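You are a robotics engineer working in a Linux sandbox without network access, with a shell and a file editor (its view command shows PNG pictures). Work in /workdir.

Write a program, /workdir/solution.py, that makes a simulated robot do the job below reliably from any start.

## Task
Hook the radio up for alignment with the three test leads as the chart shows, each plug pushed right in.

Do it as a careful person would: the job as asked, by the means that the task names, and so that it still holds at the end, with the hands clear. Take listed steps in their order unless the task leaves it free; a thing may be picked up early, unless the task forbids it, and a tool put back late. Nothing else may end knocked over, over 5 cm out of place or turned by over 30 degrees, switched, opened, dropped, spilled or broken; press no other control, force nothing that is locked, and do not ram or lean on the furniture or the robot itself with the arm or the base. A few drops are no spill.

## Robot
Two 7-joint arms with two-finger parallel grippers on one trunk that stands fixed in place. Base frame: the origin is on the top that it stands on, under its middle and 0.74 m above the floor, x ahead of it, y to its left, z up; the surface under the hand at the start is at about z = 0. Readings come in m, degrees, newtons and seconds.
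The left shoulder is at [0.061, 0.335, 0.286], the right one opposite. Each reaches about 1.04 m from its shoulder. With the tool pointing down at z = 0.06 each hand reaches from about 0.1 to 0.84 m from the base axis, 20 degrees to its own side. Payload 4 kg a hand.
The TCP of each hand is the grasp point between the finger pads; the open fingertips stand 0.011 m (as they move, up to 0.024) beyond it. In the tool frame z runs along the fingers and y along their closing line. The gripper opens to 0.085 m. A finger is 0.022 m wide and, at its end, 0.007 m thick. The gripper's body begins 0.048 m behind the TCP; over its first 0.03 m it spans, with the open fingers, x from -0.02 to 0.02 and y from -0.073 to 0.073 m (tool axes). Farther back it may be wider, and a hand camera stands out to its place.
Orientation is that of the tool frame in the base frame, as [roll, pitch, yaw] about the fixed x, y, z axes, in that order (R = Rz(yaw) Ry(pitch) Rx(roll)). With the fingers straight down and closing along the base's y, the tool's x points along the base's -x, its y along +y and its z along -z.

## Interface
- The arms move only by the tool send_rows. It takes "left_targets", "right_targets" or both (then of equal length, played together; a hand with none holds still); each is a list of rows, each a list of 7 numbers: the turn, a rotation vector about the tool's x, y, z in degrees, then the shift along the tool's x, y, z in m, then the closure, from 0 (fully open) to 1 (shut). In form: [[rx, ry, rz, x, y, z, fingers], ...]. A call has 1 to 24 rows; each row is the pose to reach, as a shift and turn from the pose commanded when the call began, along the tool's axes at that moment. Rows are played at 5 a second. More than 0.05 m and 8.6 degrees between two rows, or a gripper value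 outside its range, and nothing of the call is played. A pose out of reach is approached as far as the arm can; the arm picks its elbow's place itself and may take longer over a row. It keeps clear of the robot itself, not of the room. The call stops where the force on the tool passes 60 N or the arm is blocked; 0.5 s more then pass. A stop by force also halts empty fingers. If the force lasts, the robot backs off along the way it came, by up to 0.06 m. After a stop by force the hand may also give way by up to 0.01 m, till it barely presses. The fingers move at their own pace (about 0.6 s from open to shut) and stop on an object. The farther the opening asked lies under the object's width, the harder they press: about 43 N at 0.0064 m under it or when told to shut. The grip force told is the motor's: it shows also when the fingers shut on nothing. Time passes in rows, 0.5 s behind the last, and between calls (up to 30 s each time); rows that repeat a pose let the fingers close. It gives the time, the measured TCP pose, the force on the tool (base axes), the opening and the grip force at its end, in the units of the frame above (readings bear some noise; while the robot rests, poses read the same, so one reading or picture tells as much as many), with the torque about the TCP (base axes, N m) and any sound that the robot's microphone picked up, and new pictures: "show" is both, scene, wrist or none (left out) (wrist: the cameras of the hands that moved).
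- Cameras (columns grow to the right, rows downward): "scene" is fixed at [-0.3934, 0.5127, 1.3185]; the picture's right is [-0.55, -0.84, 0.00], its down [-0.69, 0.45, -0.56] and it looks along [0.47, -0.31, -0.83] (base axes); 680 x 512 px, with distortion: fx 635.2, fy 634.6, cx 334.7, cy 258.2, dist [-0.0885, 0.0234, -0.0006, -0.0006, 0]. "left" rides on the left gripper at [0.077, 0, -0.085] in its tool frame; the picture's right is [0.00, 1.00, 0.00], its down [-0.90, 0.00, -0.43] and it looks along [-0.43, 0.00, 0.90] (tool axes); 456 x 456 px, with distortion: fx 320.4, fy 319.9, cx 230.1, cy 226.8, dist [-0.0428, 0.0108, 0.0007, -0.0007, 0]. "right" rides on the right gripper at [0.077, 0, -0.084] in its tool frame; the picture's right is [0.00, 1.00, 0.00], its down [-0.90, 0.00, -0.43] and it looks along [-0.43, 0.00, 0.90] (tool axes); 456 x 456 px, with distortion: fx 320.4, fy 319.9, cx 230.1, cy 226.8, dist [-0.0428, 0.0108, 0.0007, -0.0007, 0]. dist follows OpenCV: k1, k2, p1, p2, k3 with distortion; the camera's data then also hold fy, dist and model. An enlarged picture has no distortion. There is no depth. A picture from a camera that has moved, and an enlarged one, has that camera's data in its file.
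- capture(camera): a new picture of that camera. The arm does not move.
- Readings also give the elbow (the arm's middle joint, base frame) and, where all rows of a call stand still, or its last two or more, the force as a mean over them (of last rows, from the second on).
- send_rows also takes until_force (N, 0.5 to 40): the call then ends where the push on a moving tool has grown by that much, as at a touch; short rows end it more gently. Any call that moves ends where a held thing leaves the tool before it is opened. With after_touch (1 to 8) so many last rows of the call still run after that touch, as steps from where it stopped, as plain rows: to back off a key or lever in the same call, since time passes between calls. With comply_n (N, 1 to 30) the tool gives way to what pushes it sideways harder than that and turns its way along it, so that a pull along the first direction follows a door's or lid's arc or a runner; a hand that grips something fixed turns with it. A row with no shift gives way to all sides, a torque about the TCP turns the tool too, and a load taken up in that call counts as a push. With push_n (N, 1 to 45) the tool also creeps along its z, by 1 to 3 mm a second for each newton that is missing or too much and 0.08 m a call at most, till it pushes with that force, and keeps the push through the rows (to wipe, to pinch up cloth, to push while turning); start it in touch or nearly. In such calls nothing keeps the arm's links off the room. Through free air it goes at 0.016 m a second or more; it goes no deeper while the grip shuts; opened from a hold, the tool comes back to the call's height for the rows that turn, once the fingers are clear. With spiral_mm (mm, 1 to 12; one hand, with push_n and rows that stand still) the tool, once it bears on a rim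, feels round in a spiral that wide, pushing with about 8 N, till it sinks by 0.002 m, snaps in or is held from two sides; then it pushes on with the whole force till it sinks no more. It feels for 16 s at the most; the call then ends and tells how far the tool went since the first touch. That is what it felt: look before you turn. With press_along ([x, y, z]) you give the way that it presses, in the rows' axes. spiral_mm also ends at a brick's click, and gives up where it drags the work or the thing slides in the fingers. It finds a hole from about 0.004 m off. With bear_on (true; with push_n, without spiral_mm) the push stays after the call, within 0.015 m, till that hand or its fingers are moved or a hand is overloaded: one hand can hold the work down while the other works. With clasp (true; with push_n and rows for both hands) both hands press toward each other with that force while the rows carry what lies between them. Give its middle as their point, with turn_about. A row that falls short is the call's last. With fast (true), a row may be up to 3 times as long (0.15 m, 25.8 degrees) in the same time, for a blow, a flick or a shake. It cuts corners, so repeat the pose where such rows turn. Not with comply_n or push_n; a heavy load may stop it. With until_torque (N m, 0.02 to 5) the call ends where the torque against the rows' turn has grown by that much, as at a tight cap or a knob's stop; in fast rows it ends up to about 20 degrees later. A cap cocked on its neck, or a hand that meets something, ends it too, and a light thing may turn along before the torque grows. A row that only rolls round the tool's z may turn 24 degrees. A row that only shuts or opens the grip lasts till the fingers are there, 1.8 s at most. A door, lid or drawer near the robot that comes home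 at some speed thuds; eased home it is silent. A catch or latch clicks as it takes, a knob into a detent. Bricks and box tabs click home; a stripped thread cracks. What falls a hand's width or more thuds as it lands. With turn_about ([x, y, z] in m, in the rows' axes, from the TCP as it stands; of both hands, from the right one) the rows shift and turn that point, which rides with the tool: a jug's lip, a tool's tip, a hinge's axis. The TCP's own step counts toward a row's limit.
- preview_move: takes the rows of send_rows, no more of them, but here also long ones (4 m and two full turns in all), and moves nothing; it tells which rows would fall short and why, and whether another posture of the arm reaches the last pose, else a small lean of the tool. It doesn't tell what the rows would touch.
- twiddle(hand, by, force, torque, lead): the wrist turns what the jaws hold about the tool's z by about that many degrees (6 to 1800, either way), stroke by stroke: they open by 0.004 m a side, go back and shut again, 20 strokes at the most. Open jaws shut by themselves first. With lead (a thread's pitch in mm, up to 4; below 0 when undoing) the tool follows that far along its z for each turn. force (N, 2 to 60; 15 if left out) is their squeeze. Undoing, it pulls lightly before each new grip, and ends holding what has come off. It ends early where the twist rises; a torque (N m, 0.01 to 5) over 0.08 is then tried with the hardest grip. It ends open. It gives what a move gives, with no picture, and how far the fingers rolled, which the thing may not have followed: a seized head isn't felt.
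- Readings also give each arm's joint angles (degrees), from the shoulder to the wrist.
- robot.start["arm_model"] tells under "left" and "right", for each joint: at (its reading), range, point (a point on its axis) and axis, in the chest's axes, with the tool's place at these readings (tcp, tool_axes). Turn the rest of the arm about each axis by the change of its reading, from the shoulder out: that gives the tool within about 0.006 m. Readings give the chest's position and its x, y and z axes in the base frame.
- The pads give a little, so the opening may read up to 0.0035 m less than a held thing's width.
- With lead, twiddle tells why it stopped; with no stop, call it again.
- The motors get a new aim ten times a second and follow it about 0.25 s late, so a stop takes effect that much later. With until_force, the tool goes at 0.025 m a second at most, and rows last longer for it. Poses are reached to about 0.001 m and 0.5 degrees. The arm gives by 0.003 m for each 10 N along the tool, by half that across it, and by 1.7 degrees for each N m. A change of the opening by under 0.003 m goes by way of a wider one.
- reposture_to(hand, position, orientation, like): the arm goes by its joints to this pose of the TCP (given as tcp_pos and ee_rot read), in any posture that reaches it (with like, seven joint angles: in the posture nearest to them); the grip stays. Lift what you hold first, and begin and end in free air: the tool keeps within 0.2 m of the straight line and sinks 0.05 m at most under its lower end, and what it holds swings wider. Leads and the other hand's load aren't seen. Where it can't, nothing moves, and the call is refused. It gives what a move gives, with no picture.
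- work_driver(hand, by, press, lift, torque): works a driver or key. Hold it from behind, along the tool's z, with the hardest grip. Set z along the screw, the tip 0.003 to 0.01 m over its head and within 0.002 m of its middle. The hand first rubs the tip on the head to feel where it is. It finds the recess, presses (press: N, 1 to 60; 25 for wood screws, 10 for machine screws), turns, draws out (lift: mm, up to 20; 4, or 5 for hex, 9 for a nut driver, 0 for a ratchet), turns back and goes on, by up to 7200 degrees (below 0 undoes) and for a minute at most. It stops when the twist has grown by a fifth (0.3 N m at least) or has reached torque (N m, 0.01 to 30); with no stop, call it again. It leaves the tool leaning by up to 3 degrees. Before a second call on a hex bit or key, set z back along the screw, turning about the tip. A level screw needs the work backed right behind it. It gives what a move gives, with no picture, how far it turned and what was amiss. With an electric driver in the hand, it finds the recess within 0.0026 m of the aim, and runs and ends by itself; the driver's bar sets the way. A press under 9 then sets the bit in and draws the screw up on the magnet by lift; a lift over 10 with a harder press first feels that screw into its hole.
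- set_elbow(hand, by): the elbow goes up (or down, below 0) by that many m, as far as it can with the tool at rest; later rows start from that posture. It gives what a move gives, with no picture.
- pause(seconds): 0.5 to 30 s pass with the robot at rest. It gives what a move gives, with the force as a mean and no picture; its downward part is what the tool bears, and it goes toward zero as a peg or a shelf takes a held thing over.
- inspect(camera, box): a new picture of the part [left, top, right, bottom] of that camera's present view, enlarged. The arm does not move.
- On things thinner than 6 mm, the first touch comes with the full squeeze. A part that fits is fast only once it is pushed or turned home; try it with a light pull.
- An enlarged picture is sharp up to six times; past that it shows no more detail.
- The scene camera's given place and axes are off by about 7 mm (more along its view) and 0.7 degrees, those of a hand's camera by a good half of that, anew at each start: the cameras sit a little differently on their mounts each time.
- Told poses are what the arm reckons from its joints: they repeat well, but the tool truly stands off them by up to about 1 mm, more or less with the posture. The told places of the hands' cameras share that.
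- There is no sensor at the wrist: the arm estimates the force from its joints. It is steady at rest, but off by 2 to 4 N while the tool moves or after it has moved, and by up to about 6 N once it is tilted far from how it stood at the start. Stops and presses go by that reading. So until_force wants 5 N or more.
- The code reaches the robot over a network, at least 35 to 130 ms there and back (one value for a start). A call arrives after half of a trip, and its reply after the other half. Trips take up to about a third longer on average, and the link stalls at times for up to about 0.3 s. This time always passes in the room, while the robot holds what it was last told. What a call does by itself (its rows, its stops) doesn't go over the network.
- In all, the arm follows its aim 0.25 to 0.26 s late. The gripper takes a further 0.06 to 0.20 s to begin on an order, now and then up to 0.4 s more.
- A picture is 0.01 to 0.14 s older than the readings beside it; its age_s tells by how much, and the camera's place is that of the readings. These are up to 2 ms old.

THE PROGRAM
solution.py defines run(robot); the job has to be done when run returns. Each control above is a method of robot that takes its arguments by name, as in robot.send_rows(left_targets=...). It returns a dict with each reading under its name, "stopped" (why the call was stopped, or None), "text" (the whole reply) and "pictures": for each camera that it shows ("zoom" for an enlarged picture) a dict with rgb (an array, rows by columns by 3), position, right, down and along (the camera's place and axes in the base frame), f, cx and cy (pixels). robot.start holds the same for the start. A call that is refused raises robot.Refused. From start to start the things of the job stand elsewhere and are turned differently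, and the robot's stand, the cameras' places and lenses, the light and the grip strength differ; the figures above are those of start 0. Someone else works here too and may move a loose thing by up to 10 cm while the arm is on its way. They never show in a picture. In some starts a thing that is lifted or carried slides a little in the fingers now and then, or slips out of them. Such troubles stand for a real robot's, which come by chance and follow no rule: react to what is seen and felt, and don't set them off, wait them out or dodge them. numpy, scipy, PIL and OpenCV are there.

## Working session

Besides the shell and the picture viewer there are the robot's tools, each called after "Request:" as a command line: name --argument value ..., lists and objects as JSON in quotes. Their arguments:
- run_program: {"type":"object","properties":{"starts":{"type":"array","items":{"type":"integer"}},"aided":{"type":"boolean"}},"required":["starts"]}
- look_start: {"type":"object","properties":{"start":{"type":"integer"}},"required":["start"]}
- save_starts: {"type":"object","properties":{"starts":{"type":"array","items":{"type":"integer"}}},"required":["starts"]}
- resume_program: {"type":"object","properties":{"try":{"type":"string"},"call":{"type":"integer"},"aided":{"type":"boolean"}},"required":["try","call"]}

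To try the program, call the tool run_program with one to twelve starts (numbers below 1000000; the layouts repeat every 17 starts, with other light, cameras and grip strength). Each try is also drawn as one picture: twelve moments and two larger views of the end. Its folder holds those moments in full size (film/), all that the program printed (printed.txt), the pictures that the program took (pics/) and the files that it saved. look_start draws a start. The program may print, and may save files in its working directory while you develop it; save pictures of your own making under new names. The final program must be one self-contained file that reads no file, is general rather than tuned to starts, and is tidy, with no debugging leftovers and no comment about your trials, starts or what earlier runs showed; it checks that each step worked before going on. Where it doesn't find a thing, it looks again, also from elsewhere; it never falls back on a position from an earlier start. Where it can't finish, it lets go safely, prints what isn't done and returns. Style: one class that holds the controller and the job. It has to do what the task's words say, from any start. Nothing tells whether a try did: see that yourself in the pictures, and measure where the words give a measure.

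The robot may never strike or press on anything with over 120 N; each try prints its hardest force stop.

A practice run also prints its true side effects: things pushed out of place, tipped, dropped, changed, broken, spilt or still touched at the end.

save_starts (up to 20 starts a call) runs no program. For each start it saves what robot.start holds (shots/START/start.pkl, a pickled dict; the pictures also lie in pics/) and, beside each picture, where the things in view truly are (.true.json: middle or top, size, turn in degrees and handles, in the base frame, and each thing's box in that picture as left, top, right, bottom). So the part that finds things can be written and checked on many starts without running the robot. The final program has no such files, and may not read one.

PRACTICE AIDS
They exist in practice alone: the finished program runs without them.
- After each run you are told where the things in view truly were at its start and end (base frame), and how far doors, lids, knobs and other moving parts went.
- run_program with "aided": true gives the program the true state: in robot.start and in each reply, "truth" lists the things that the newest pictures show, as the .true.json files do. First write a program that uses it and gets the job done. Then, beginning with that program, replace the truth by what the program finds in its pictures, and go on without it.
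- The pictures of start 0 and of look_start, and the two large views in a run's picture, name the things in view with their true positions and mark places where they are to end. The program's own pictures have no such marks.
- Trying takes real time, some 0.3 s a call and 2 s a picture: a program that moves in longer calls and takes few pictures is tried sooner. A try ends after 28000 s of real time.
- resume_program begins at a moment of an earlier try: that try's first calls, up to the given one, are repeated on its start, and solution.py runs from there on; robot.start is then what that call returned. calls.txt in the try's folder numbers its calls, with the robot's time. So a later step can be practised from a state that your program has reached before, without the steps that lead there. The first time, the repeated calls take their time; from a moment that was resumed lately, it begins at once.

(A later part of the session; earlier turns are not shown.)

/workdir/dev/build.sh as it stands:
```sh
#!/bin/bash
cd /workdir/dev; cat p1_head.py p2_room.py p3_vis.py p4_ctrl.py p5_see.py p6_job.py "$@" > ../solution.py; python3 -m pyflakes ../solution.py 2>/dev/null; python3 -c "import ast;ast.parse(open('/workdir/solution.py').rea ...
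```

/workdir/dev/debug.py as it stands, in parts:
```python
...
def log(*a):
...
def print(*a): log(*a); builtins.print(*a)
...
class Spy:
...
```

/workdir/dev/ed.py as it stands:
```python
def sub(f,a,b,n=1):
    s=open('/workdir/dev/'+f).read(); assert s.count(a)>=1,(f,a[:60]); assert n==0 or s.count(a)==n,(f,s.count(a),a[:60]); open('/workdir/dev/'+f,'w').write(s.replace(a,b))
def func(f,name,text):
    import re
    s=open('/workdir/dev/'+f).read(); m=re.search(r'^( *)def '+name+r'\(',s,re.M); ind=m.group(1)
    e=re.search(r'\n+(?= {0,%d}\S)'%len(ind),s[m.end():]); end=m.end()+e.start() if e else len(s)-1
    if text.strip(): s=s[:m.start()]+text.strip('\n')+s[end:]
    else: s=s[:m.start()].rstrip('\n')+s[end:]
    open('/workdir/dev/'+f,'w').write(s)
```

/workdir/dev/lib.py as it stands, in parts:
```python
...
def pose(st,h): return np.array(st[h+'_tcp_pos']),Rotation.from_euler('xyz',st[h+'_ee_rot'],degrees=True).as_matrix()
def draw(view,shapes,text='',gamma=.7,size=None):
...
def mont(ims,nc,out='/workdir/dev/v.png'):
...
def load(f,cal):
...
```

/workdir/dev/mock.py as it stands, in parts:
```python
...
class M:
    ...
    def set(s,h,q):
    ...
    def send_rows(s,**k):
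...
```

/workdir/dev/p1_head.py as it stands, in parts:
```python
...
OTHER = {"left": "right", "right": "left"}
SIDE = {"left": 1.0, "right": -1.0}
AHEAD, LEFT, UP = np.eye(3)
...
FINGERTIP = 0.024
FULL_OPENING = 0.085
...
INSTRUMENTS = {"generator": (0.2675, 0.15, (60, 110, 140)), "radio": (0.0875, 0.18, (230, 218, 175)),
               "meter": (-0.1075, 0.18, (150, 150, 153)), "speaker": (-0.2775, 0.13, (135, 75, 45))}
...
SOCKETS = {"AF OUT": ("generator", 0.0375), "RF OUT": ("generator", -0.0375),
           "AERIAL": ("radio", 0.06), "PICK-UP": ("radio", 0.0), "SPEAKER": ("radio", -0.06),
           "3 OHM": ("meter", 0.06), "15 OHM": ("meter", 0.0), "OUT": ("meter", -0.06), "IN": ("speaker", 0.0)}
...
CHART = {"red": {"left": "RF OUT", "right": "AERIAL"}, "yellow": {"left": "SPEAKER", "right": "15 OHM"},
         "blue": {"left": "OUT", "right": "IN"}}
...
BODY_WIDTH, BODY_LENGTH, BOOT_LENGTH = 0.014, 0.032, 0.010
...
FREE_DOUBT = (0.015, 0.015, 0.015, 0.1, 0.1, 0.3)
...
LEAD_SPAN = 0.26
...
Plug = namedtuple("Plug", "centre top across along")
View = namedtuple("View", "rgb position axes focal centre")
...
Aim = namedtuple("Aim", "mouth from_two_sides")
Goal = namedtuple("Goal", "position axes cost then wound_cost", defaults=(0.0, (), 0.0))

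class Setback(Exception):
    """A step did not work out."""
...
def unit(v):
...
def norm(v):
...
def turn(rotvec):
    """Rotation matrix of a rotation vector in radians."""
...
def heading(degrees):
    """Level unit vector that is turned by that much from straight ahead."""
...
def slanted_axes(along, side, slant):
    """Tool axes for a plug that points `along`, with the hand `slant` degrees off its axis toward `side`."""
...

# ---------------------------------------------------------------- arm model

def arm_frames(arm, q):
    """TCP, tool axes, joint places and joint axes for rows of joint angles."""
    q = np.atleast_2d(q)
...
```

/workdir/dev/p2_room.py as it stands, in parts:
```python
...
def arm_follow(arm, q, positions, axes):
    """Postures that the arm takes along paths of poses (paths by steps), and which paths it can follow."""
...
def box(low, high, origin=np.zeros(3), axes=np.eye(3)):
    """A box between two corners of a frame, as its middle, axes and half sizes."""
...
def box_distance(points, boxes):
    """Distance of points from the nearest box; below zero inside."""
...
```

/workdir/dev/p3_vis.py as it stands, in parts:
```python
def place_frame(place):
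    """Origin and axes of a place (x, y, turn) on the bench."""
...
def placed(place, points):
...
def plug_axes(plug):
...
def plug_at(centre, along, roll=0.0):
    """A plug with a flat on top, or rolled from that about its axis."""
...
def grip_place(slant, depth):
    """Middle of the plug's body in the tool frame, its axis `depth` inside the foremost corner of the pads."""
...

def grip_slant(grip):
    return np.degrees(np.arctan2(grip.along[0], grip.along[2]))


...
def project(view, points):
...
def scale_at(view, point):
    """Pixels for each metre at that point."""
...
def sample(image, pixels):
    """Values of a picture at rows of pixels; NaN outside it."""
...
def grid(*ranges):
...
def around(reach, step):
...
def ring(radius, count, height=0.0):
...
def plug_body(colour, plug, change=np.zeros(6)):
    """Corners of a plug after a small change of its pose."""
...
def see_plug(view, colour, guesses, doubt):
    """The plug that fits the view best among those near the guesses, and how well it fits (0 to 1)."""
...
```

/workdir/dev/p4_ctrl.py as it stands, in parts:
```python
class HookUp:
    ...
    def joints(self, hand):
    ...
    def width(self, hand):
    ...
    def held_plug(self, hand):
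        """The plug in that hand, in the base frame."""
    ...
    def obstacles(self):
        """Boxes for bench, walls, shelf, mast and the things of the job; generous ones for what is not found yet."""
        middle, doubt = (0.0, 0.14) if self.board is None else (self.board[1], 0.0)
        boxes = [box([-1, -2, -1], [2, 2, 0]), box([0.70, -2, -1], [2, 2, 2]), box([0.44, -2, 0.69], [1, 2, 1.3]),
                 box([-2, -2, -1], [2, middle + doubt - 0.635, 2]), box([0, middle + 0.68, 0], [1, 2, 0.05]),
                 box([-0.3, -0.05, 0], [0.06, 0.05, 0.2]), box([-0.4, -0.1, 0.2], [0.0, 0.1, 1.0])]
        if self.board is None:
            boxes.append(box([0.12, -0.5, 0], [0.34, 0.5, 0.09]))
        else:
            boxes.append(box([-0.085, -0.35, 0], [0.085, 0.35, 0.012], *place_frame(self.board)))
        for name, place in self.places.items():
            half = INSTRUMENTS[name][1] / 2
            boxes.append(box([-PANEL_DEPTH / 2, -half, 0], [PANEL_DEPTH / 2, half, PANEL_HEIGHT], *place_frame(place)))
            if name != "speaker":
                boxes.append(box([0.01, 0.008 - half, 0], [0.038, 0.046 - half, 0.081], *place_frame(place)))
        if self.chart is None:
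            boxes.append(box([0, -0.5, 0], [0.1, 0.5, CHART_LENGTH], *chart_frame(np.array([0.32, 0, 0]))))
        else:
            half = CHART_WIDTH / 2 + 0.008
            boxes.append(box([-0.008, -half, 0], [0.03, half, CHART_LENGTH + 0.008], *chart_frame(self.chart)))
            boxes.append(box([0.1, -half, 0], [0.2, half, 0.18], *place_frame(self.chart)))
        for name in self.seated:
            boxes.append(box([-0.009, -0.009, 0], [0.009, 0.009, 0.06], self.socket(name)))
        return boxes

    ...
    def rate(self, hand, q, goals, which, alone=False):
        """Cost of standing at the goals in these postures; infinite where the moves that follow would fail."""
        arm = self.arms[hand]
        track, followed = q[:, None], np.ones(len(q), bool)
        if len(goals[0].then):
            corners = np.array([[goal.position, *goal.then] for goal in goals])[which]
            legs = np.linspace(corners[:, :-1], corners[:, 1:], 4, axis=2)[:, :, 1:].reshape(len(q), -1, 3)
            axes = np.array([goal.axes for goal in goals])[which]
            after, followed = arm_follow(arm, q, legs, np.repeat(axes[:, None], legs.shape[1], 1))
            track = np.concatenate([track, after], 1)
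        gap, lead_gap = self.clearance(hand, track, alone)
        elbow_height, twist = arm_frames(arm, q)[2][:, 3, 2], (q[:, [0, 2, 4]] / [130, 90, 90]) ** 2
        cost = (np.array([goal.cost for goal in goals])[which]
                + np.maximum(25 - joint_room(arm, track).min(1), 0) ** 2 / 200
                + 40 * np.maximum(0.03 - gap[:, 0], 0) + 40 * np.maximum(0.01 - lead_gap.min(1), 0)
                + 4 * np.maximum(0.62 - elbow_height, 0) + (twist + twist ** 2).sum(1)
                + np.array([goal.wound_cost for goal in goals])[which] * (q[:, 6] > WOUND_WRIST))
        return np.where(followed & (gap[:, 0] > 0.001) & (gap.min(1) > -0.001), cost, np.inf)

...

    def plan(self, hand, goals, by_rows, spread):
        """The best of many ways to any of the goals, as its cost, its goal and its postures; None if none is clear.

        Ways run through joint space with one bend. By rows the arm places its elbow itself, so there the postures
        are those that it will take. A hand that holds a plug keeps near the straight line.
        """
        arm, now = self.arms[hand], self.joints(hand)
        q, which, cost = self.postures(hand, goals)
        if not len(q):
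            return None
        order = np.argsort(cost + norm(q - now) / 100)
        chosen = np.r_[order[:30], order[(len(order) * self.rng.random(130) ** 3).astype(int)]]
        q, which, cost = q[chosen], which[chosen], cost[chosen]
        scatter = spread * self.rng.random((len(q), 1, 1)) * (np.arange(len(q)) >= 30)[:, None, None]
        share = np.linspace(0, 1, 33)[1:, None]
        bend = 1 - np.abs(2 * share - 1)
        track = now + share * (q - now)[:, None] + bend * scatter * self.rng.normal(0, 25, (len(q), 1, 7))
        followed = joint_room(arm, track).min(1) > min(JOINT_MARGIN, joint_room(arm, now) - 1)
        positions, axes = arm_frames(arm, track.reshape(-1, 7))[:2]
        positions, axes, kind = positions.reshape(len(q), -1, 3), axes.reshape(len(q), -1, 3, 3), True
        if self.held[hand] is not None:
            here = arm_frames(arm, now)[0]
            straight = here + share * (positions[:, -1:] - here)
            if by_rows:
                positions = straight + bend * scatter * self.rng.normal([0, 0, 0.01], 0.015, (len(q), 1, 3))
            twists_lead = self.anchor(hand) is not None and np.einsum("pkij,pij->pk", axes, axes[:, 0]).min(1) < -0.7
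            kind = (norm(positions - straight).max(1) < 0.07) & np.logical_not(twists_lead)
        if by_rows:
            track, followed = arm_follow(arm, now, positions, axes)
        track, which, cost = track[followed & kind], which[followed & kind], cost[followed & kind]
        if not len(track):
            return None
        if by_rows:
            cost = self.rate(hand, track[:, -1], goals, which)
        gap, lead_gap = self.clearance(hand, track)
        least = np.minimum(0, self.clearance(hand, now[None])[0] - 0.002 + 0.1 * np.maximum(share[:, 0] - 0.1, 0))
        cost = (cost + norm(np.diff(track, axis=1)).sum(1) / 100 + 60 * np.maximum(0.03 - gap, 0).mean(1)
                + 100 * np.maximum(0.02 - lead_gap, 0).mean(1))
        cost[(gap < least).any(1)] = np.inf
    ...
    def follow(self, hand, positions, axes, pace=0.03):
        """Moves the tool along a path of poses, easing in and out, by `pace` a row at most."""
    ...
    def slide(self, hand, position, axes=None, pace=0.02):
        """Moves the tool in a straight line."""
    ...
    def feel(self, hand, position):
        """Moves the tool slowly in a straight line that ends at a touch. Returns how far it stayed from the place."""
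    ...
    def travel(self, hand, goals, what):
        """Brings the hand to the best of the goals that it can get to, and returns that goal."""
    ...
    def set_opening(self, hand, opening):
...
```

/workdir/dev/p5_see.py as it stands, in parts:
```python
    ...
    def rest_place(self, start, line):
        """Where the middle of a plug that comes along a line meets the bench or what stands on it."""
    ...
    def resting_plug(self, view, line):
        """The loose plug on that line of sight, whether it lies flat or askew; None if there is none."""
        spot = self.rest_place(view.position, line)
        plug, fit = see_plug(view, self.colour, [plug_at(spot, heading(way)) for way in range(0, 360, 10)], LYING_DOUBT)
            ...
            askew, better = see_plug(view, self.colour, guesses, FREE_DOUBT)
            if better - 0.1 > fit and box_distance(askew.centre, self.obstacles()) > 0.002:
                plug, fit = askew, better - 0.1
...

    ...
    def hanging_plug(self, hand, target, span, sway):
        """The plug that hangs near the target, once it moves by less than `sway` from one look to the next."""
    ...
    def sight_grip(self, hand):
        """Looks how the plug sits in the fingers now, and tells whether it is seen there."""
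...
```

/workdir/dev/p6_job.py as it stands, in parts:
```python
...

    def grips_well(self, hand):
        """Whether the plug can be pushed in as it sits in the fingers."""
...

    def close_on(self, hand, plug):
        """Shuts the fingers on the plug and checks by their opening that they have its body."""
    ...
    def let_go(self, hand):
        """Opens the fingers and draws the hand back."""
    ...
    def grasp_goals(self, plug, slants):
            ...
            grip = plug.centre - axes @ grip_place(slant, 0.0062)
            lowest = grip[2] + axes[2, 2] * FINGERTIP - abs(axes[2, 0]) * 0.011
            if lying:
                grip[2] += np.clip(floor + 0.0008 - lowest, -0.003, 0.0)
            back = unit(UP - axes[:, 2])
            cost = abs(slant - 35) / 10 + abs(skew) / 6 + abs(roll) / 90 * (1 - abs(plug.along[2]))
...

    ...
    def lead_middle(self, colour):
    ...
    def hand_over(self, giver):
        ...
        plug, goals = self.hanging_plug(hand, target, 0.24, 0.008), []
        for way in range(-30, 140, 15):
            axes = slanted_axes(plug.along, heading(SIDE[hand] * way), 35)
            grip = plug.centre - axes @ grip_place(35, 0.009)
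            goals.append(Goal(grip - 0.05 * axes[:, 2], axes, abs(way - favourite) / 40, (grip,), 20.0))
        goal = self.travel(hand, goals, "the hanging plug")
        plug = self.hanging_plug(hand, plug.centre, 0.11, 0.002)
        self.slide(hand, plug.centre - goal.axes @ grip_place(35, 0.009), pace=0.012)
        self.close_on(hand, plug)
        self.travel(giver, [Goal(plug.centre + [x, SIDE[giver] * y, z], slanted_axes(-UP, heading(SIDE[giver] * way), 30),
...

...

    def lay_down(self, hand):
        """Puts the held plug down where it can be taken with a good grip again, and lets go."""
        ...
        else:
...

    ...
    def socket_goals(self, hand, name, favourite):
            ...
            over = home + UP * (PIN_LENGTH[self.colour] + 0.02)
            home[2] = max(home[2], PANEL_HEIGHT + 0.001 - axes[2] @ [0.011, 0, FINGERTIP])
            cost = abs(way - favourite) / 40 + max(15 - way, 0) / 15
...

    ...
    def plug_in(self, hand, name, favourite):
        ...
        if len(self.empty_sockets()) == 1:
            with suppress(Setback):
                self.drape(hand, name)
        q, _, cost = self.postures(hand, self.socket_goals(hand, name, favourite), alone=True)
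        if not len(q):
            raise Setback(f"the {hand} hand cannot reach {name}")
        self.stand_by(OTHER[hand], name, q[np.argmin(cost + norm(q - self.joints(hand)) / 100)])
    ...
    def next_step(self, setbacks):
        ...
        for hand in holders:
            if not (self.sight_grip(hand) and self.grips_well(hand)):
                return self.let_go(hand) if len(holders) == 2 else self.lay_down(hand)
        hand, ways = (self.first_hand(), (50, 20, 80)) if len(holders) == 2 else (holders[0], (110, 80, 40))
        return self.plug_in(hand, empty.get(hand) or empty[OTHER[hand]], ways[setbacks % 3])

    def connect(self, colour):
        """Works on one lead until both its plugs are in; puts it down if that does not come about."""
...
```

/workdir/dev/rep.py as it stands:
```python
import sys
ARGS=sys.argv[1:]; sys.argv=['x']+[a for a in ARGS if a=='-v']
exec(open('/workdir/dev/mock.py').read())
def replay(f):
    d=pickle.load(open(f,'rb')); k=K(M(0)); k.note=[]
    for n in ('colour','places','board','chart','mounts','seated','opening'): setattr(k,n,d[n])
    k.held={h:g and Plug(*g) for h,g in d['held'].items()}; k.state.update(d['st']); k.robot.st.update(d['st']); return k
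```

```bash
cd /workdir && cat > dev/t.py <<'EOF'
exec(open('/workdir/dev/lib.py').read())
ims=[]
for f in ['022_start18005/d038_hanging_plug_right','022_start18005/d056_hanging_plug_right','022_start18005/d030_hanging_plug_right']:
    d=pickle.load(open(f'/workdir/runs/{f}.pkl','rb')); v=View(np.float32(d['view'][0]),*d['view'][1:])
    t=d['target']; line=unit(t-v.position)
    for doubt,al in ((FREE_DOUBT,-UP),((0.015,0.015,0.015,0.4,0.4,0.3),unit([0,-.25,-1]))):
        g=[plug_at(v.position+far*line,al,r) for far,r in product(norm(t-v.position)*np.linspace(.8,1.25,7),(0,15,30))]
        p,fit=see_plug(v,'red',g,doubt); print(f,p.centre*1000,p.along,fit,norm(p.centre-v.position))
        c=project(v,p.centre).astype(int); im=draw(v,[plug_body('red',p)]); r=int(.025*scale_at(v,p.centre))
        ims.append(cv2.resize(im[c[1]-r:c[1]+r,c[0]-r:c[0]+r],(500,500),interpolation=cv2.INTER_CUBIC))
mont(ims,3)
EOF
python3 dev/t.py
```

```text
022_start18005/d038_hanging_plug_right [279.39 205.35 198.02] [-0.01 -0.25 -0.97] 0.711915326563011 0.17468897330393215
022_start18005/d038_hanging_plug_right [279.32 205.59 197.76] [-0.01 -0.25 -0.97] 0.7172468831421324 0.17505328479109936
022_start18005/d056_hanging_plug_right [277.85 205.1  196.56] [-0.01 -0.27 -0.96] 0.7822595628256875 0.17624810890628903
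022_start18005/d056_hanging_plug_right [277.78 205.33 196.3 ] [-0.01 -0.27 -0.96] 0.7836792105372047 0.1766042161156563
022_start18005/d030_hanging_plug_right [279.   206.94 196.64] [-0.01 -0.26 -0.96] 0.9364450911150628 0.26840712175608394
022_start18005/d030_hanging_plug_right [278.91 207.52 196.13] [-0.01 -0.27 -0.96] 0.939989405868463 0.2691791630585098
```

View /workdir/dev/v.png

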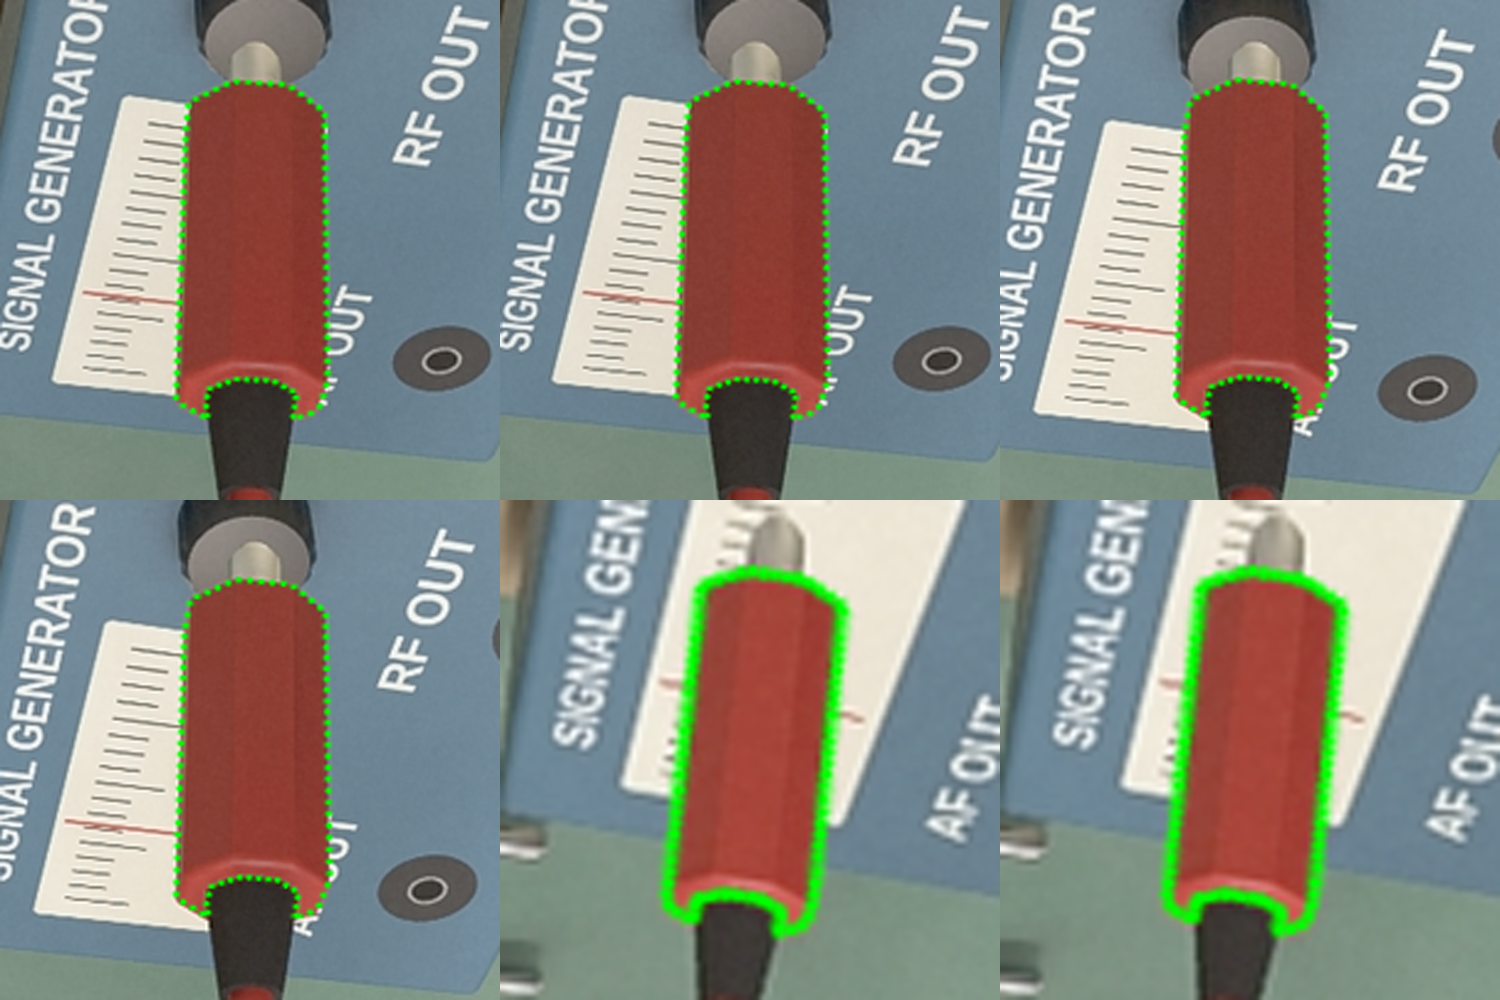

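```bash
cd /workdir && cat > dev/t.py <<'EOF'
exec(open('/workdir/dev/lib.py').read())
ims=[]
for f,names in [('022_start18005/d090_search_left',('generator','radio')),('022_start18005/d008_survey_right',('meter','speaker'))]:
    d=pickle.load(open(f'/workdir/runs/{f}.pkl','rb')); v=View(np.float32(d['view'][0]),*d['view'][1:])
    P=pickle.load(open('/workdir/runs/022_start18005/d090_search_left.pkl','rb'))
    if 'survey' in f:
        t,A=pose(d['st'],'right'); v=v._replace(position=t+A@P['mounts']['right'][0])
    for n in names:
        g=grid(np.linspace(.1,-.1,401),np.linspace(.1,-.1,401),[.081]); px=project(v,placed(P['places'][n],g)).reshape(401,401,2)
        im=np.ascontiguousarray(np.uint8(np.nan_to_num(sample(v.rgb,px)))[...,::-1]); w=INSTRUMENTS[n][1]
        cv2.circle(im,(int(200+2000*.32*w),int(200-2000*.024)),24,(0,255,0),1); ims.append(im)
mont(ims,4)
EOF
python3 dev/t.py
```

```text
(no output)
```

View /workdir/dev/v.png

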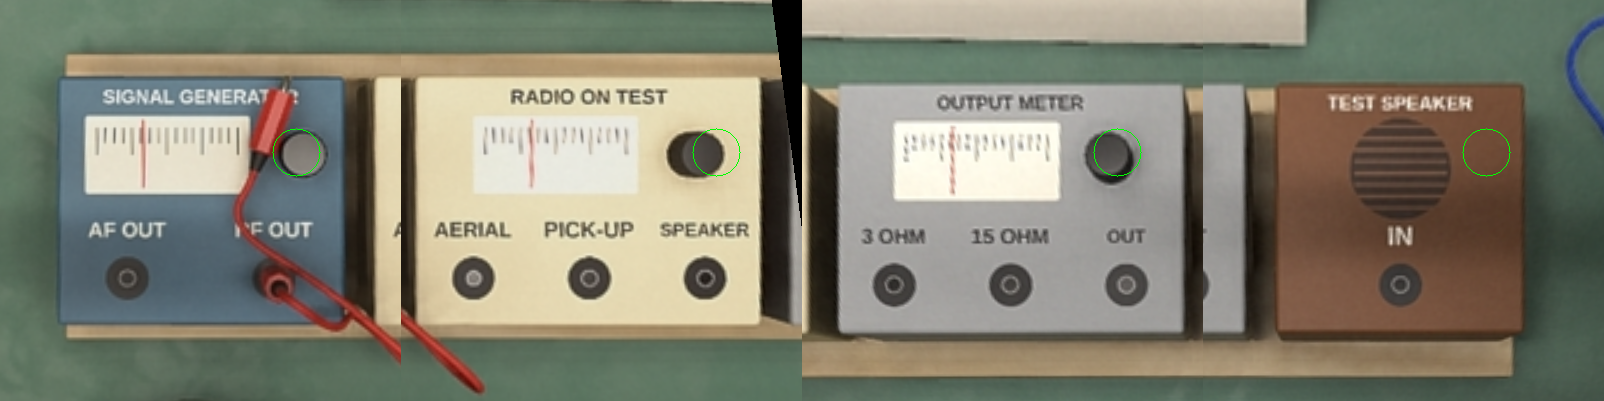

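```bash
cd /workdir/dev && cat > /tmp/e.py <<'EOF'
exec(open('/workdir/dev/ed.py').read())
sub('p4_ctrl.py','box([0.01, 0.008 - half, 0], [0.038, 0.046 - half, 0.081], *place_frame(place))','box([0.011, -0.065, 0], [0.035, -0.039, 0.081], *place_frame(place))')
sub('p5_see.py','box_distance(askew.centre, self.obstacles()) > 0.002','box_distance(askew.centre, self.obstacles()) > 0')
sub('p1_head.py','''Goal = namedtuple("Goal", "position axes cost then wound_cost", defaults=(0.0, (), 0.0))''',
'''# A pose for the tool, with the places that it goes on to and the change of its slant on the way to the last one.
Goal = namedtuple("Goal", "position axes cost then wound_cost pivot", defaults=(0.0, (), 0.0, 0.0))''')
sub('p4_ctrl.py','''            axes = np.array([goal.axes for goal in goals])[which]
            after, followed = arm_follow(arm, q, legs, np.repeat(axes[:, None], legs.shape[1], 1))
''','''            shares = np.r_[np.zeros(legs.shape[1] - 3), 1 / 3, 2 / 3, 1]
            axes = np.array([pivoted(goal.axes, goal.pivot * shares) for goal in goals])[which]
            after, followed = arm_follow(arm, q, legs, axes)
''')
sub('p1_head.py','''

# ---------------------------------------------------------------- arm model
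''','''

def pivoted(axes, changes):
    """Tool axes after each of these changes of the slant."""
    return axes @ turn(np.outer(np.radians(changes), -LEFT))


# ---------------------------------------------------------------- arm model
''')
sub('p6_job.py','''        for way in range(-30, 140, 15):
            axes = slanted_axes(plug.along, heading(SIDE[hand] * way), 35)
            grip = plug.centre - axes @ grip_place(35, 0.009)
            goals.append(Goal(grip - 0.05 * axes[:, 2], axes, abs(way - favourite) / 40, (grip,), 20.0))
        goal = self.travel(hand, goals, "the hanging plug")
        plug = self.hanging_plug(hand, plug.centre, 0.11, 0.002)
        self.slide(hand, plug.centre - goal.axes @ grip_place(35, 0.009), pace=0.012)
''','''        for way, slant in product(range(-30, 140, 15), (35, 40, 45)):
            axes = slanted_axes(plug.along, heading(SIDE[hand] * way), slant)
            grip = plug.centre - axes @ grip_place(slant, 0.009)
            brushes_cable = max(33 - np.degrees(np.arccos(-axes[2, 2])), 0)
            cost = abs(way - favourite) / 40 + (slant - 35) / 10 + brushes_cable / 3
            goals.append(Goal(grip - 0.05 * axes[:, 2], axes, cost, (grip,), 20.0))
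        goal = self.travel(hand, goals, "the hanging plug")
        before, plug = plug, self.hanging_plug(hand, plug.centre, 0.11, 0.002)
        self.slide(hand, goal.then[0] + plug.centre - before.centre, pace=0.012)
''')
func('p6_job.py','grips_well','''
    def grips_well(self, hand, depth=0.001):
        """Whether the plug can be pushed in as it sits in the fingers: well slanted, and that deep in the pads."""
        grip = self.held[hand]
        return 12 < grip_slant(grip) < 54 and (grip.centre - grip_place(grip_slant(grip), 0)) @ grip.top > depth
''')
func('p6_job.py','lay_down','''
    def set_down(self, hand):
        """Rests the held plug on a flat place, and returns the goal that leads on to a better grip there."""
        here, anchor, grip, boxes = self.held_plug(hand).centre, self.anchor(hand), self.held[hand], self.obstacles()
        if anchor is None:
            spots = placed(self.board, grid((-0.03, 0.05), SIDE[hand] * np.array([0.42, 0.5]), [0.0]))
        else:
            spots = anchor + grid((-0.08, 0.0, 0.025, 0.06, 0.085), around(0.2, 0.04), [0.0])
        rests = [self.rest_place(np.r_[spot[:2], 0.2], -UP) for spot in spots]
        rests = [rest for rest in rests if np.ptp([BODY_WIDTH / 2, *box_distance(rest + ring(0.016, 8), boxes)]) < 0.001]
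        pivot, goals = np.clip(38 - grip_slant(grip), -40, 40), []
        for rest, way in product(rests, range(0, 360, 30)):
            axes = plug_axes(plug_at(rest, heading(way))) @ plug_axes(grip).T
            down = rest - axes @ grip.centre
            down[2] = max(down[2], rest[2] - BODY_WIDTH / 2 + finger_drop(axes)) + 0.001
            better = rest + 0.001 * UP - pivoted(axes, pivot)[0] @ grip_place(grip_slant(grip) + pivot, 0.0062)
            slack = 0.0 if anchor is None else LEAD_SPAN - (rest - anchor) @ heading(way)
            goals.append(Goal(down + 0.04 * UP, axes, 5 * norm(rest - here) + 15 * slack, (down, better), 1.5, pivot))
        goal = self.travel(hand, goals, "set the plug down")
        self.feel(hand, goal.then[0])
        return goal

    def regrip(self, hand):
        """Rests the plug and, with the fingers barely open round it, shifts the hand to a better grip."""
        goal = self.set_down(hand)
        plug, (tcp, axes) = self.held_plug(hand), self.pose(hand)
        self.set_opening(hand, 0.019)
        turns = pivoted(axes, np.linspace(0, goal.pivot, 7))
        tips = np.linspace(tcp + FINGERTIP * axes[:, 2], goal.then[1] + FINGERTIP * turns[-1, :, 2], 7)
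        self.follow(hand, tips - FINGERTIP * turns[:, :, 2], turns, 0.006)
        self.close_on(hand, plug)
        self.slide(hand, self.pose(hand)[0] + 0.05 * UP, pace=0.015)
''')
sub('p6_job.py','''            lowest = grip[2] + axes[2, 2] * FINGERTIP - abs(axes[2, 0]) * 0.011
            if lying:
                grip[2] += np.clip(floor + 0.0008 - lowest, -0.003, 0.0)
''','''            if lying:
                grip[2] = np.clip(floor + 0.0008 + finger_drop(axes), grip[2] - 0.003, grip[2])
''')
sub('p2_room.py','''def grip_slant(grip):''','''def finger_drop(axes):
    """How far the lowest corner of the shut fingertips is under the TCP."""
    return abs(axes[2, 0]) * 0.011 - axes[2, 2] * FINGERTIP


def grip_slant(grip):''')
sub('p6_job.py','PANEL_HEIGHT + 0.001 - axes[2] @ [0.011, 0, FINGERTIP])','PANEL_HEIGHT + 0.001 + finger_drop(axes))')
sub('p6_job.py','''            if not (self.sight_grip(hand) and self.grips_well(hand)):
                return self.let_go(hand) if len(holders) == 2 else self.lay_down(hand)
''','''            seen = self.sight_grip(hand)
            if len(holders) == 2 and not (seen and self.grips_well(hand, 0.003)):
                return self.let_go(hand)
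            if not (seen and self.grips_well(hand)):
                return self.regrip(hand)
''')
sub('p6_job.py','''            try:
                self.lay_down(hand)
            except Setback:
                self.set_opening(hand, FULL_OPENING)
''','''            with suppress(Setback):
                self.set_down(hand)
            with suppress(Setback):
                self.let_go(hand)
''')
EOF
python3 /tmp/e.py && cat > t2.py <<'EOF'
exec(open('/workdir/dev/rep.py').read())
A=slanted_axes(AHEAD,UP,50); print(np.abs(pivoted(A,-15)[0]-slanted_axes(AHEAD,UP,35)).max())
for f in ('021_start1001/d248_sight_grip_right','022_start18005/d079_sight_grip_right'):
  for sl in (None,5,70,110):
    k=replay(f'/workdir/runs/{f}.pkl'); h='right'
    if sl is not None:
        al=np.array([np.sin(np.radians(sl)),0,np.cos(np.radians(sl))]); k.held[h]=Plug(grip_place(sl,.006),np.cross(LEFT,al),LEFT,al)
    t=time.time()
    try: k.regrip(h); g=k.held[h]; print('slant',sl,grip_slant(g),(g.centre-grip_place(grip_slant(g),0))@plug_axes(g),time.time()-t)
    except Setback as e: print(e)
EOF
python3 t2.py -v
```

```text
Traceback (most recent call last):
  File "/tmp/e.py", line 87, in <module>
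    sub('p2_room.py','''def grip_slant(grip):''','''def finger_drop(axes):
    ~~~^^^^^^^^^^^^^^^^^^^^^^^^^^^^^^^^^^^^^^^^^^^^^^^^^^^^^^^^^^^^^^^^^^^
  File "<string>", line 2, in sub
AssertionError: ('p2_room.py', 'def grip_slant(grip):')
Traceback (most recent call last):
  File "/workdir/dev/t2.py", line 7, in <module>
    try: k.lay_down('right')
         ^^^^^^^^^^
AttributeError: 'K' object has no attribute 'lay_down'. Did you mean: 'set_down'?
```

```bash
cd /workdir/dev && grep -l "def grip_slant" p*.py; (head -1 /tmp/e.py; sed -n '87,$p' /tmp/e.py | sed "s/p2_room.py/p3_vis.py/") > /tmp/e2.py; python3 /tmp/e2.py && cat > t2.py <<'EOF'
exec(open('/workdir/dev/rep.py').read())
A=slanted_axes(AHEAD,UP,50); print(np.abs(pivoted(A,-15)[0]-slanted_axes(AHEAD,UP,35)).max())
for f in ('021_start1001/d248_sight_grip_right','022_start18005/d079_sight_grip_right'):
  for sl in (None,5,70,110):
    k=replay(f'/workdir/runs/{f}.pkl'); h='right'
    if sl is not None:
        al=np.array([np.sin(np.radians(sl)),0,np.cos(np.radians(sl))]); k.held[h]=Plug(grip_place(sl,.006),np.cross(LEFT,al),LEFT,al)
    t=time.time()
    try: k.regrip(h); g=k.held[h]; print('slant',sl,grip_slant(g),(g.centre-grip_place(grip_slant(g),0))@plug_axes(g),time.time()-t)
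    except Setback as e: print(e)
EOF
python3 t2.py -v
```

```text
p3_vis.py
1.1102230246251565e-16
  420.6 right set the plug down [ 0.255 -0.009  0.136] way 90 q [  77   41   15   90    4   77 -155]
slant None 38.00706495340499 [0.006 0.    0.   ] 1.709238052368164
the right hand finds no way to set the plug down
  420.6 right set the plug down [ 0.255 -0.011  0.136] way 90 q [  75   34   14   99    2   66 -152]
slant 70 38.00723912297479 [0.006 0.    0.   ] 1.8176000118255615
  422.2 right set the plug down [0.277 0.028 0.136] way 30 q [ 35  31 -14 104 -16  51 -66]
slant 110 69.99725713647597 [0.006 0.    0.   ] 1.9204480648040771
the right hand finds no way to set the plug down
the right hand finds no way to set the plug down
  161.3 right set the plug down [0.276 0.203 0.136] way -90 q [ 43  39 -31  95  20  33   9]
slant 70 37.997584000104936 [ 0.006  0.    -0.   ] 1.6018681526184082
  156.7 right set the plug down [0.275 0.128 0.136] way 60 q [ 48  33  -8 101 -22  40 -99]
slant 110 70.00049864593406 [ 0.006  0.    -0.   ] 1.5201728343963623
```

```bash
cd /workdir/dev && cat > t3.py <<'EOF'
exec(open('/workdir/dev/rep.py').read())
k=replay(f'/workdir/runs/022_start18005/d079_sight_grip_right.pkl'); h='right'
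P=k.postures
print(k.joints(h),k.pose(h)[0],k.anchor(h),k.pose('left')[0])
def post(h,g,alone=False):
    r=P(h,g,alone); print(len(g),len(r[0]),len(set(r[1])))
    o=np.argsort(r[2]+norm(r[0]-k.joints(h))/100); seen=set()
    for i in o:
        if r[1][i] not in seen and len(seen)<14: seen.add(r[1][i]); G=g[r[1][i]]; print('  ',G.position,round(np.degrees(np.arctan2(G.axes[1,2],G.axes[0,2]))),r[0][i].round(),round(r[2][i],1))
    raise SystemExit
k.postures=post
k.regrip(h)
EOF
python3 t3.py -v
```

```text
[ 23.8  43.1 -24.8  82.1 -32.   75.6 -61.7] [0.278 0.118 0.236] [0.191 0.286 0.084] [0.239 0.423 0.227]
492 94 25
   [0.204 0.093 0.137] -150 [ 47.  67. -26.  53.  -7. 108. 143.] 7.1
   [0.258 0.313 0.137] 120 [ 19.  79. -78.  86.  49.  29.  36.] 7.8
   [0.283 0.313 0.137] 120 [ 32.  58. -33.  83. -47.  33. 110.] 7.8
   [0.203 0.199 0.137] 150 [ 23.  62. -46.  85. -18.  52. 109.] 8.0
   [0.203 0.159 0.137] 150 [ 17.  61. -50.  92. -15.  50. 109.] 8.3
   [0.258 0.353 0.137] 120 [ 27.  71. -61.  79.  11.  25.  64.] 8.8
   [0.198 0.193 0.137] 120 [ 10.  63. -64. 114.   9.   6.  68.] 8.7
   [0.223 0.193 0.137] 120 [  8.  64. -64. 111.   9.  11.  69.] 8.9
   [0.203 0.119 0.137] 150 [  9.  64. -58.  98.  -6.  48. 104.] 8.8
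   [0.203 0.079 0.137] 150 [ 23.  48. -23. 104. -41.  59. 138.] 8.5
   [0.283 0.353 0.137] 120 [ 26.  72. -62.  75.  11.  28.  66.] 9.1
   [0.258 0.193 0.137] 120 [ 14.  55. -47. 106. -46.  23. 120.] 8.8
   [0.198 0.153 0.137] 120 [  5.  63. -65. 119.   8.   5.  71.] 9.2
   [0.283 0.193 0.137] 120 [  7.  63. -59. 102.  -9.  21.  89.] 9.1
```

```bash
cd /workdir/dev && cat > /tmp/e.py <<'EOF'
exec(open('/workdir/dev/ed.py').read())
sub('p4_ctrl.py','''        positions, axes, kind = positions.reshape(len(q), -1, 3), axes.reshape(len(q), -1, 3, 3), True
        if self.held[hand] is not None:
            here = arm_frames(arm, now)[0]
            straight = here + share * (positions[:, -1:] - here)
            if by_rows:
                positions = straight + bend * scatter * self.rng.normal([0, 0, 0.01], 0.015, (len(q), 1, 3))
            twists_lead = self.anchor(hand) is not None and np.einsum("pkij,pij->pk", axes, axes[:, 0]).min(1) < -0.7
            kind = (norm(positions - straight).max(1) < 0.07) & np.logical_not(twists_lead)
        if by_rows:
            track, followed = arm_follow(arm, now, positions, axes)
        track, which, cost = track[followed & kind], which[followed & kind], cost[followed & kind]
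''','''        positions, axes, gentle = positions.reshape(len(q), -1, 3), axes.reshape(len(q), -1, 3, 3), True
        if self.held[hand] is not None:
            here = arm_frames(arm, now)[0]
            straight = here + share * (positions[:, -1:] - here)
            if by_rows:
                positions = straight + bend * scatter * self.rng.normal([0, 0, 0.01], 0.015, (len(q), 1, 3))
            gentle = self.spares_lead(hand, positions, axes, norm(positions - straight).max(1), spread < 3)
        if by_rows:
            track, followed = arm_follow(arm, now, positions, axes)
        track, which, cost = track[followed & gentle], which[followed & gentle], cost[followed & gentle]
''')
sub('p4_ctrl.py','''    def plan(self''','''    def spares_lead(self, hand, positions, axes, detours, strict):
        """Which paths neither swing the held lead about nor pull it taut; if strict, they must not twist it either."""
        gentle, anchor = detours < (0.07 if strict else 0.15), self.anchor(hand)
        if anchor is not None:
            spans = norm(positions - anchor)
            gentle &= spans.max(1) < np.maximum(spans[:, [0, -1]].max(1), LEAD_SPAN) + 0.01
            if strict:
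                gentle &= np.einsum("pkij,pij->pk", axes, axes[:, 0]).min(1) > -0.7
        return gentle

    def plan(self''')
sub('p4_ctrl.py','''are those that it will take. A hand that holds a plug keeps near the straight line.''','''are those that it will take.''')
sub('p6_job.py','''5 * norm(rest - here) + 15 * slack''','''5 * norm(rest - here) + 5 * slack''')
sub('p6_job.py','''        pivot, goals = np.clip(38 - grip_slant(grip), -40, 40), []
        for rest, way in product(rests, range(0, 360, 30)):
            axes = plug_axes(plug_at(rest, heading(way))) @ plug_axes(grip).T
''','''        slant = max(grip_slant(grip), 38)  # a plug with less slant swivels up as its tip meets the place
        pivot, goals = max(38 - slant, -40), []
        for rest, way in product(rests, range(0, 360, 30)):
            axes = slanted_axes(heading(way), UP, slant)
''')
sub('p6_job.py','grip_place(grip_slant(grip) + pivot, 0.0062)','grip_place(slant + pivot, 0.0062)')
sub('p6_job.py','''        plug, (tcp, axes) = self.held_plug(hand), self.pose(hand)
        self.set_opening(hand, 0.019)''','''        plug, (tcp, axes) = self.held_plug(hand), self.pose(hand)
        plug = plug_at(self.rest_place(plug.centre + 0.06 * UP, -UP), unit(plug.along * [1, 1, 0]))
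        self.set_opening(hand, 0.019)''')
EOF
python3 /tmp/e.py; python3 t2.py -v
```

```text
1.1102230246251565e-16
  420.6 right set the plug down [ 0.255 -0.009  0.136] way 90 q [  77   41   15   90    4   77 -155]
slant None 38.01957743166131 [ 0.005  0.    -0.   ] 1.8214530944824219
the right hand finds no way to set the plug down
  420.8 right set the plug down [ 0.28  -0.011  0.136] way 90 q [  72   35   15   96    2   67 -150]
slant 70 38.025160305000014 [0.005 0.    0.   ] 1.7662630081176758
  422.2 right set the plug down [0.277 0.068 0.136] way 30 q [ 38  34 -14  99 -15  52 -71]
slant 110 69.99242269580034 [ 0.005  0.    -0.   ] 1.80039644241333
  161.7 right set the plug down [0.276 0.113 0.137] way -90 q [  4  51 -57 134   1 -23  55]
slant None 38.00565363717304 [ 0.005  0.    -0.   ] 0.9792697429656982
the right hand finds no way to set the plug down
  161.3 right set the plug down [0.276 0.203 0.136] way -90 q [ 43  39 -31  95  20  33   9]
slant 70 38.00367050912574 [ 0.005  0.    -0.   ] 1.504171371459961
  156.3 right set the plug down [0.274 0.127 0.136] way 30 q [ 45  39 -13  89 -14  55 -77]
slant 110 69.95283921863698 [ 0.005  0.    -0.   ] 1.668787956237793
```

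```bash
cd /workdir/dev && cat > /tmp/e.py <<'EOF'
exec(open('/workdir/dev/ed.py').read())
sub('p6_job.py','''        plug = plug_at(self.rest_place(plug.centre + 0.06 * UP, -UP), unit(plug.along * [1, 1, 0]))
''','')
sub('p6_job.py','''        pivot, goals = max(38 - slant, -40), []
''','''        self.held[hand] = Plug(grip.centre, *turn(LEFT * np.radians(slant)).T)
        pivot, goals = max(38 - slant, -40), []
''')
EOF
python3 /tmp/e.py; python3 t2.py -v
cat > inject.py <<'EOF'


class Inject(Debug):
    """Opens the fingers once at a chosen moment, as a slip would."""
    def travel(s,hand,goals,what):
        g=super().travel(hand,goals,what)
        if s.fault and s.colour==s.order[s.fault[0]]:
            _,key,nth,who=s.fault
            if what.startswith(key) or (key=='SOCKET' and what in SOCKETS):
                s.count+=1
                if s.count==nth:
                    h=hand if who=='own' else OTHER[hand]; s.fault=None; log('INJECT drop',h,what); print('inject',what,nth,who)
                    s.robot.send_rows(**{h+'_targets':[[0,0,0,0,0,0,.3]]*8})
                    s.state.update(s.robot.send_rows(**{h+'_targets':[[0,0,0,0,0,0,1]]*4})); log('   width',s.width(h))
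                    raise Setback('the thing left the tool')
        return g
    def next_step(s,k): return super().next_step(min(k,3))
    def connect(s,colour):
        s.order=sorted(CHART,key=lambda colour:-abs(s.lead_middle(colour)[1]))
        if s.fault or colour==s.colour: super().connect(colour)
FAULTS=[(0,'lift',1,'own'),(0,'offer',1,'own'),(0,'bring',1,'own'),(0,'SOCKET',1,'own'),(0,'withdraw',1,'other'),(0,'lay out',1,'own'),(0,'SOCKET',2,'own'),(1,'offer',1,'own'),(1,'withdraw',1,'other'),(1,'lay out',1,'own'),(1,'SOCKET',2,'own'),(0,'SOCKET',1,'other')]
LIMIT=800
def run(robot):
    t=time.time(); s=Inject(Spy(robot)); s.count=0
    s.fault=FAULTS[int(np.asarray(robot.start['pictures']['scene']['rgb']).sum())%len(FAULTS)]; log('FAULT',s.fault)
    try: s.run()
    except Cut: print('CUT')
    log('wall',round(time.time()-t),s.robot.wall,'cpu',time.process_time())
EOF
bash build.sh debug.py inject.py
```

```text
1.1102230246251565e-16
  420.6 right set the plug down [ 0.255 -0.009  0.136] way 90 q [  77   41   15   90    4   77 -155]
slant None 38.0068030353122 [ 0.006  0.    -0.   ] 1.772636890411377
  420.4 right set the plug down [0.255 0.004 0.136] way 90 q [  79   58   15   69    7  102 -156]
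slant 5 38.00663462017882 [0.006 0.    0.   ] 1.2033946514129639
  420.8 right set the plug down [ 0.28  -0.011  0.136] way 90 q [  72   35   15   96    2   67 -150]
slant 70 38.00996187638675 [0.006 0.    0.   ] 1.921865701675415
  422.2 right set the plug down [0.277 0.068 0.136] way 30 q [ 38  34 -14  99 -15  52 -71]
slant 110 69.99721775069328 [ 0.006  0.    -0.   ] 1.9394400119781494
  161.7 right set the plug down [0.276 0.113 0.137] way -90 q [  4  51 -57 134   1 -23  55]
slant None 37.99718817548834 [ 0.006  0.    -0.   ] 1.1127142906188965
  161.7 right set the plug down [0.277 0.108 0.136] way -90 q [  3  51 -57 134   1 -23  56]
slant 5 37.99793516767431 [ 0.006  0.    -0.   ] 1.0366718769073486
  161.3 right set the plug down [0.276 0.203 0.136] way -90 q [ 43  39 -31  95  20  33   9]
slant 70 37.9998595949497 [ 0.006  0.    -0.   ] 1.7308290004730225
  156.3 right set the plug down [0.274 0.127 0.136] way 30 q [ 45  39 -13  89 -14  55 -77]
slant 110 69.99689832090095 [ 0.006  0.    -0.   ] 1.734510898590088
1593 ../solution.py
```

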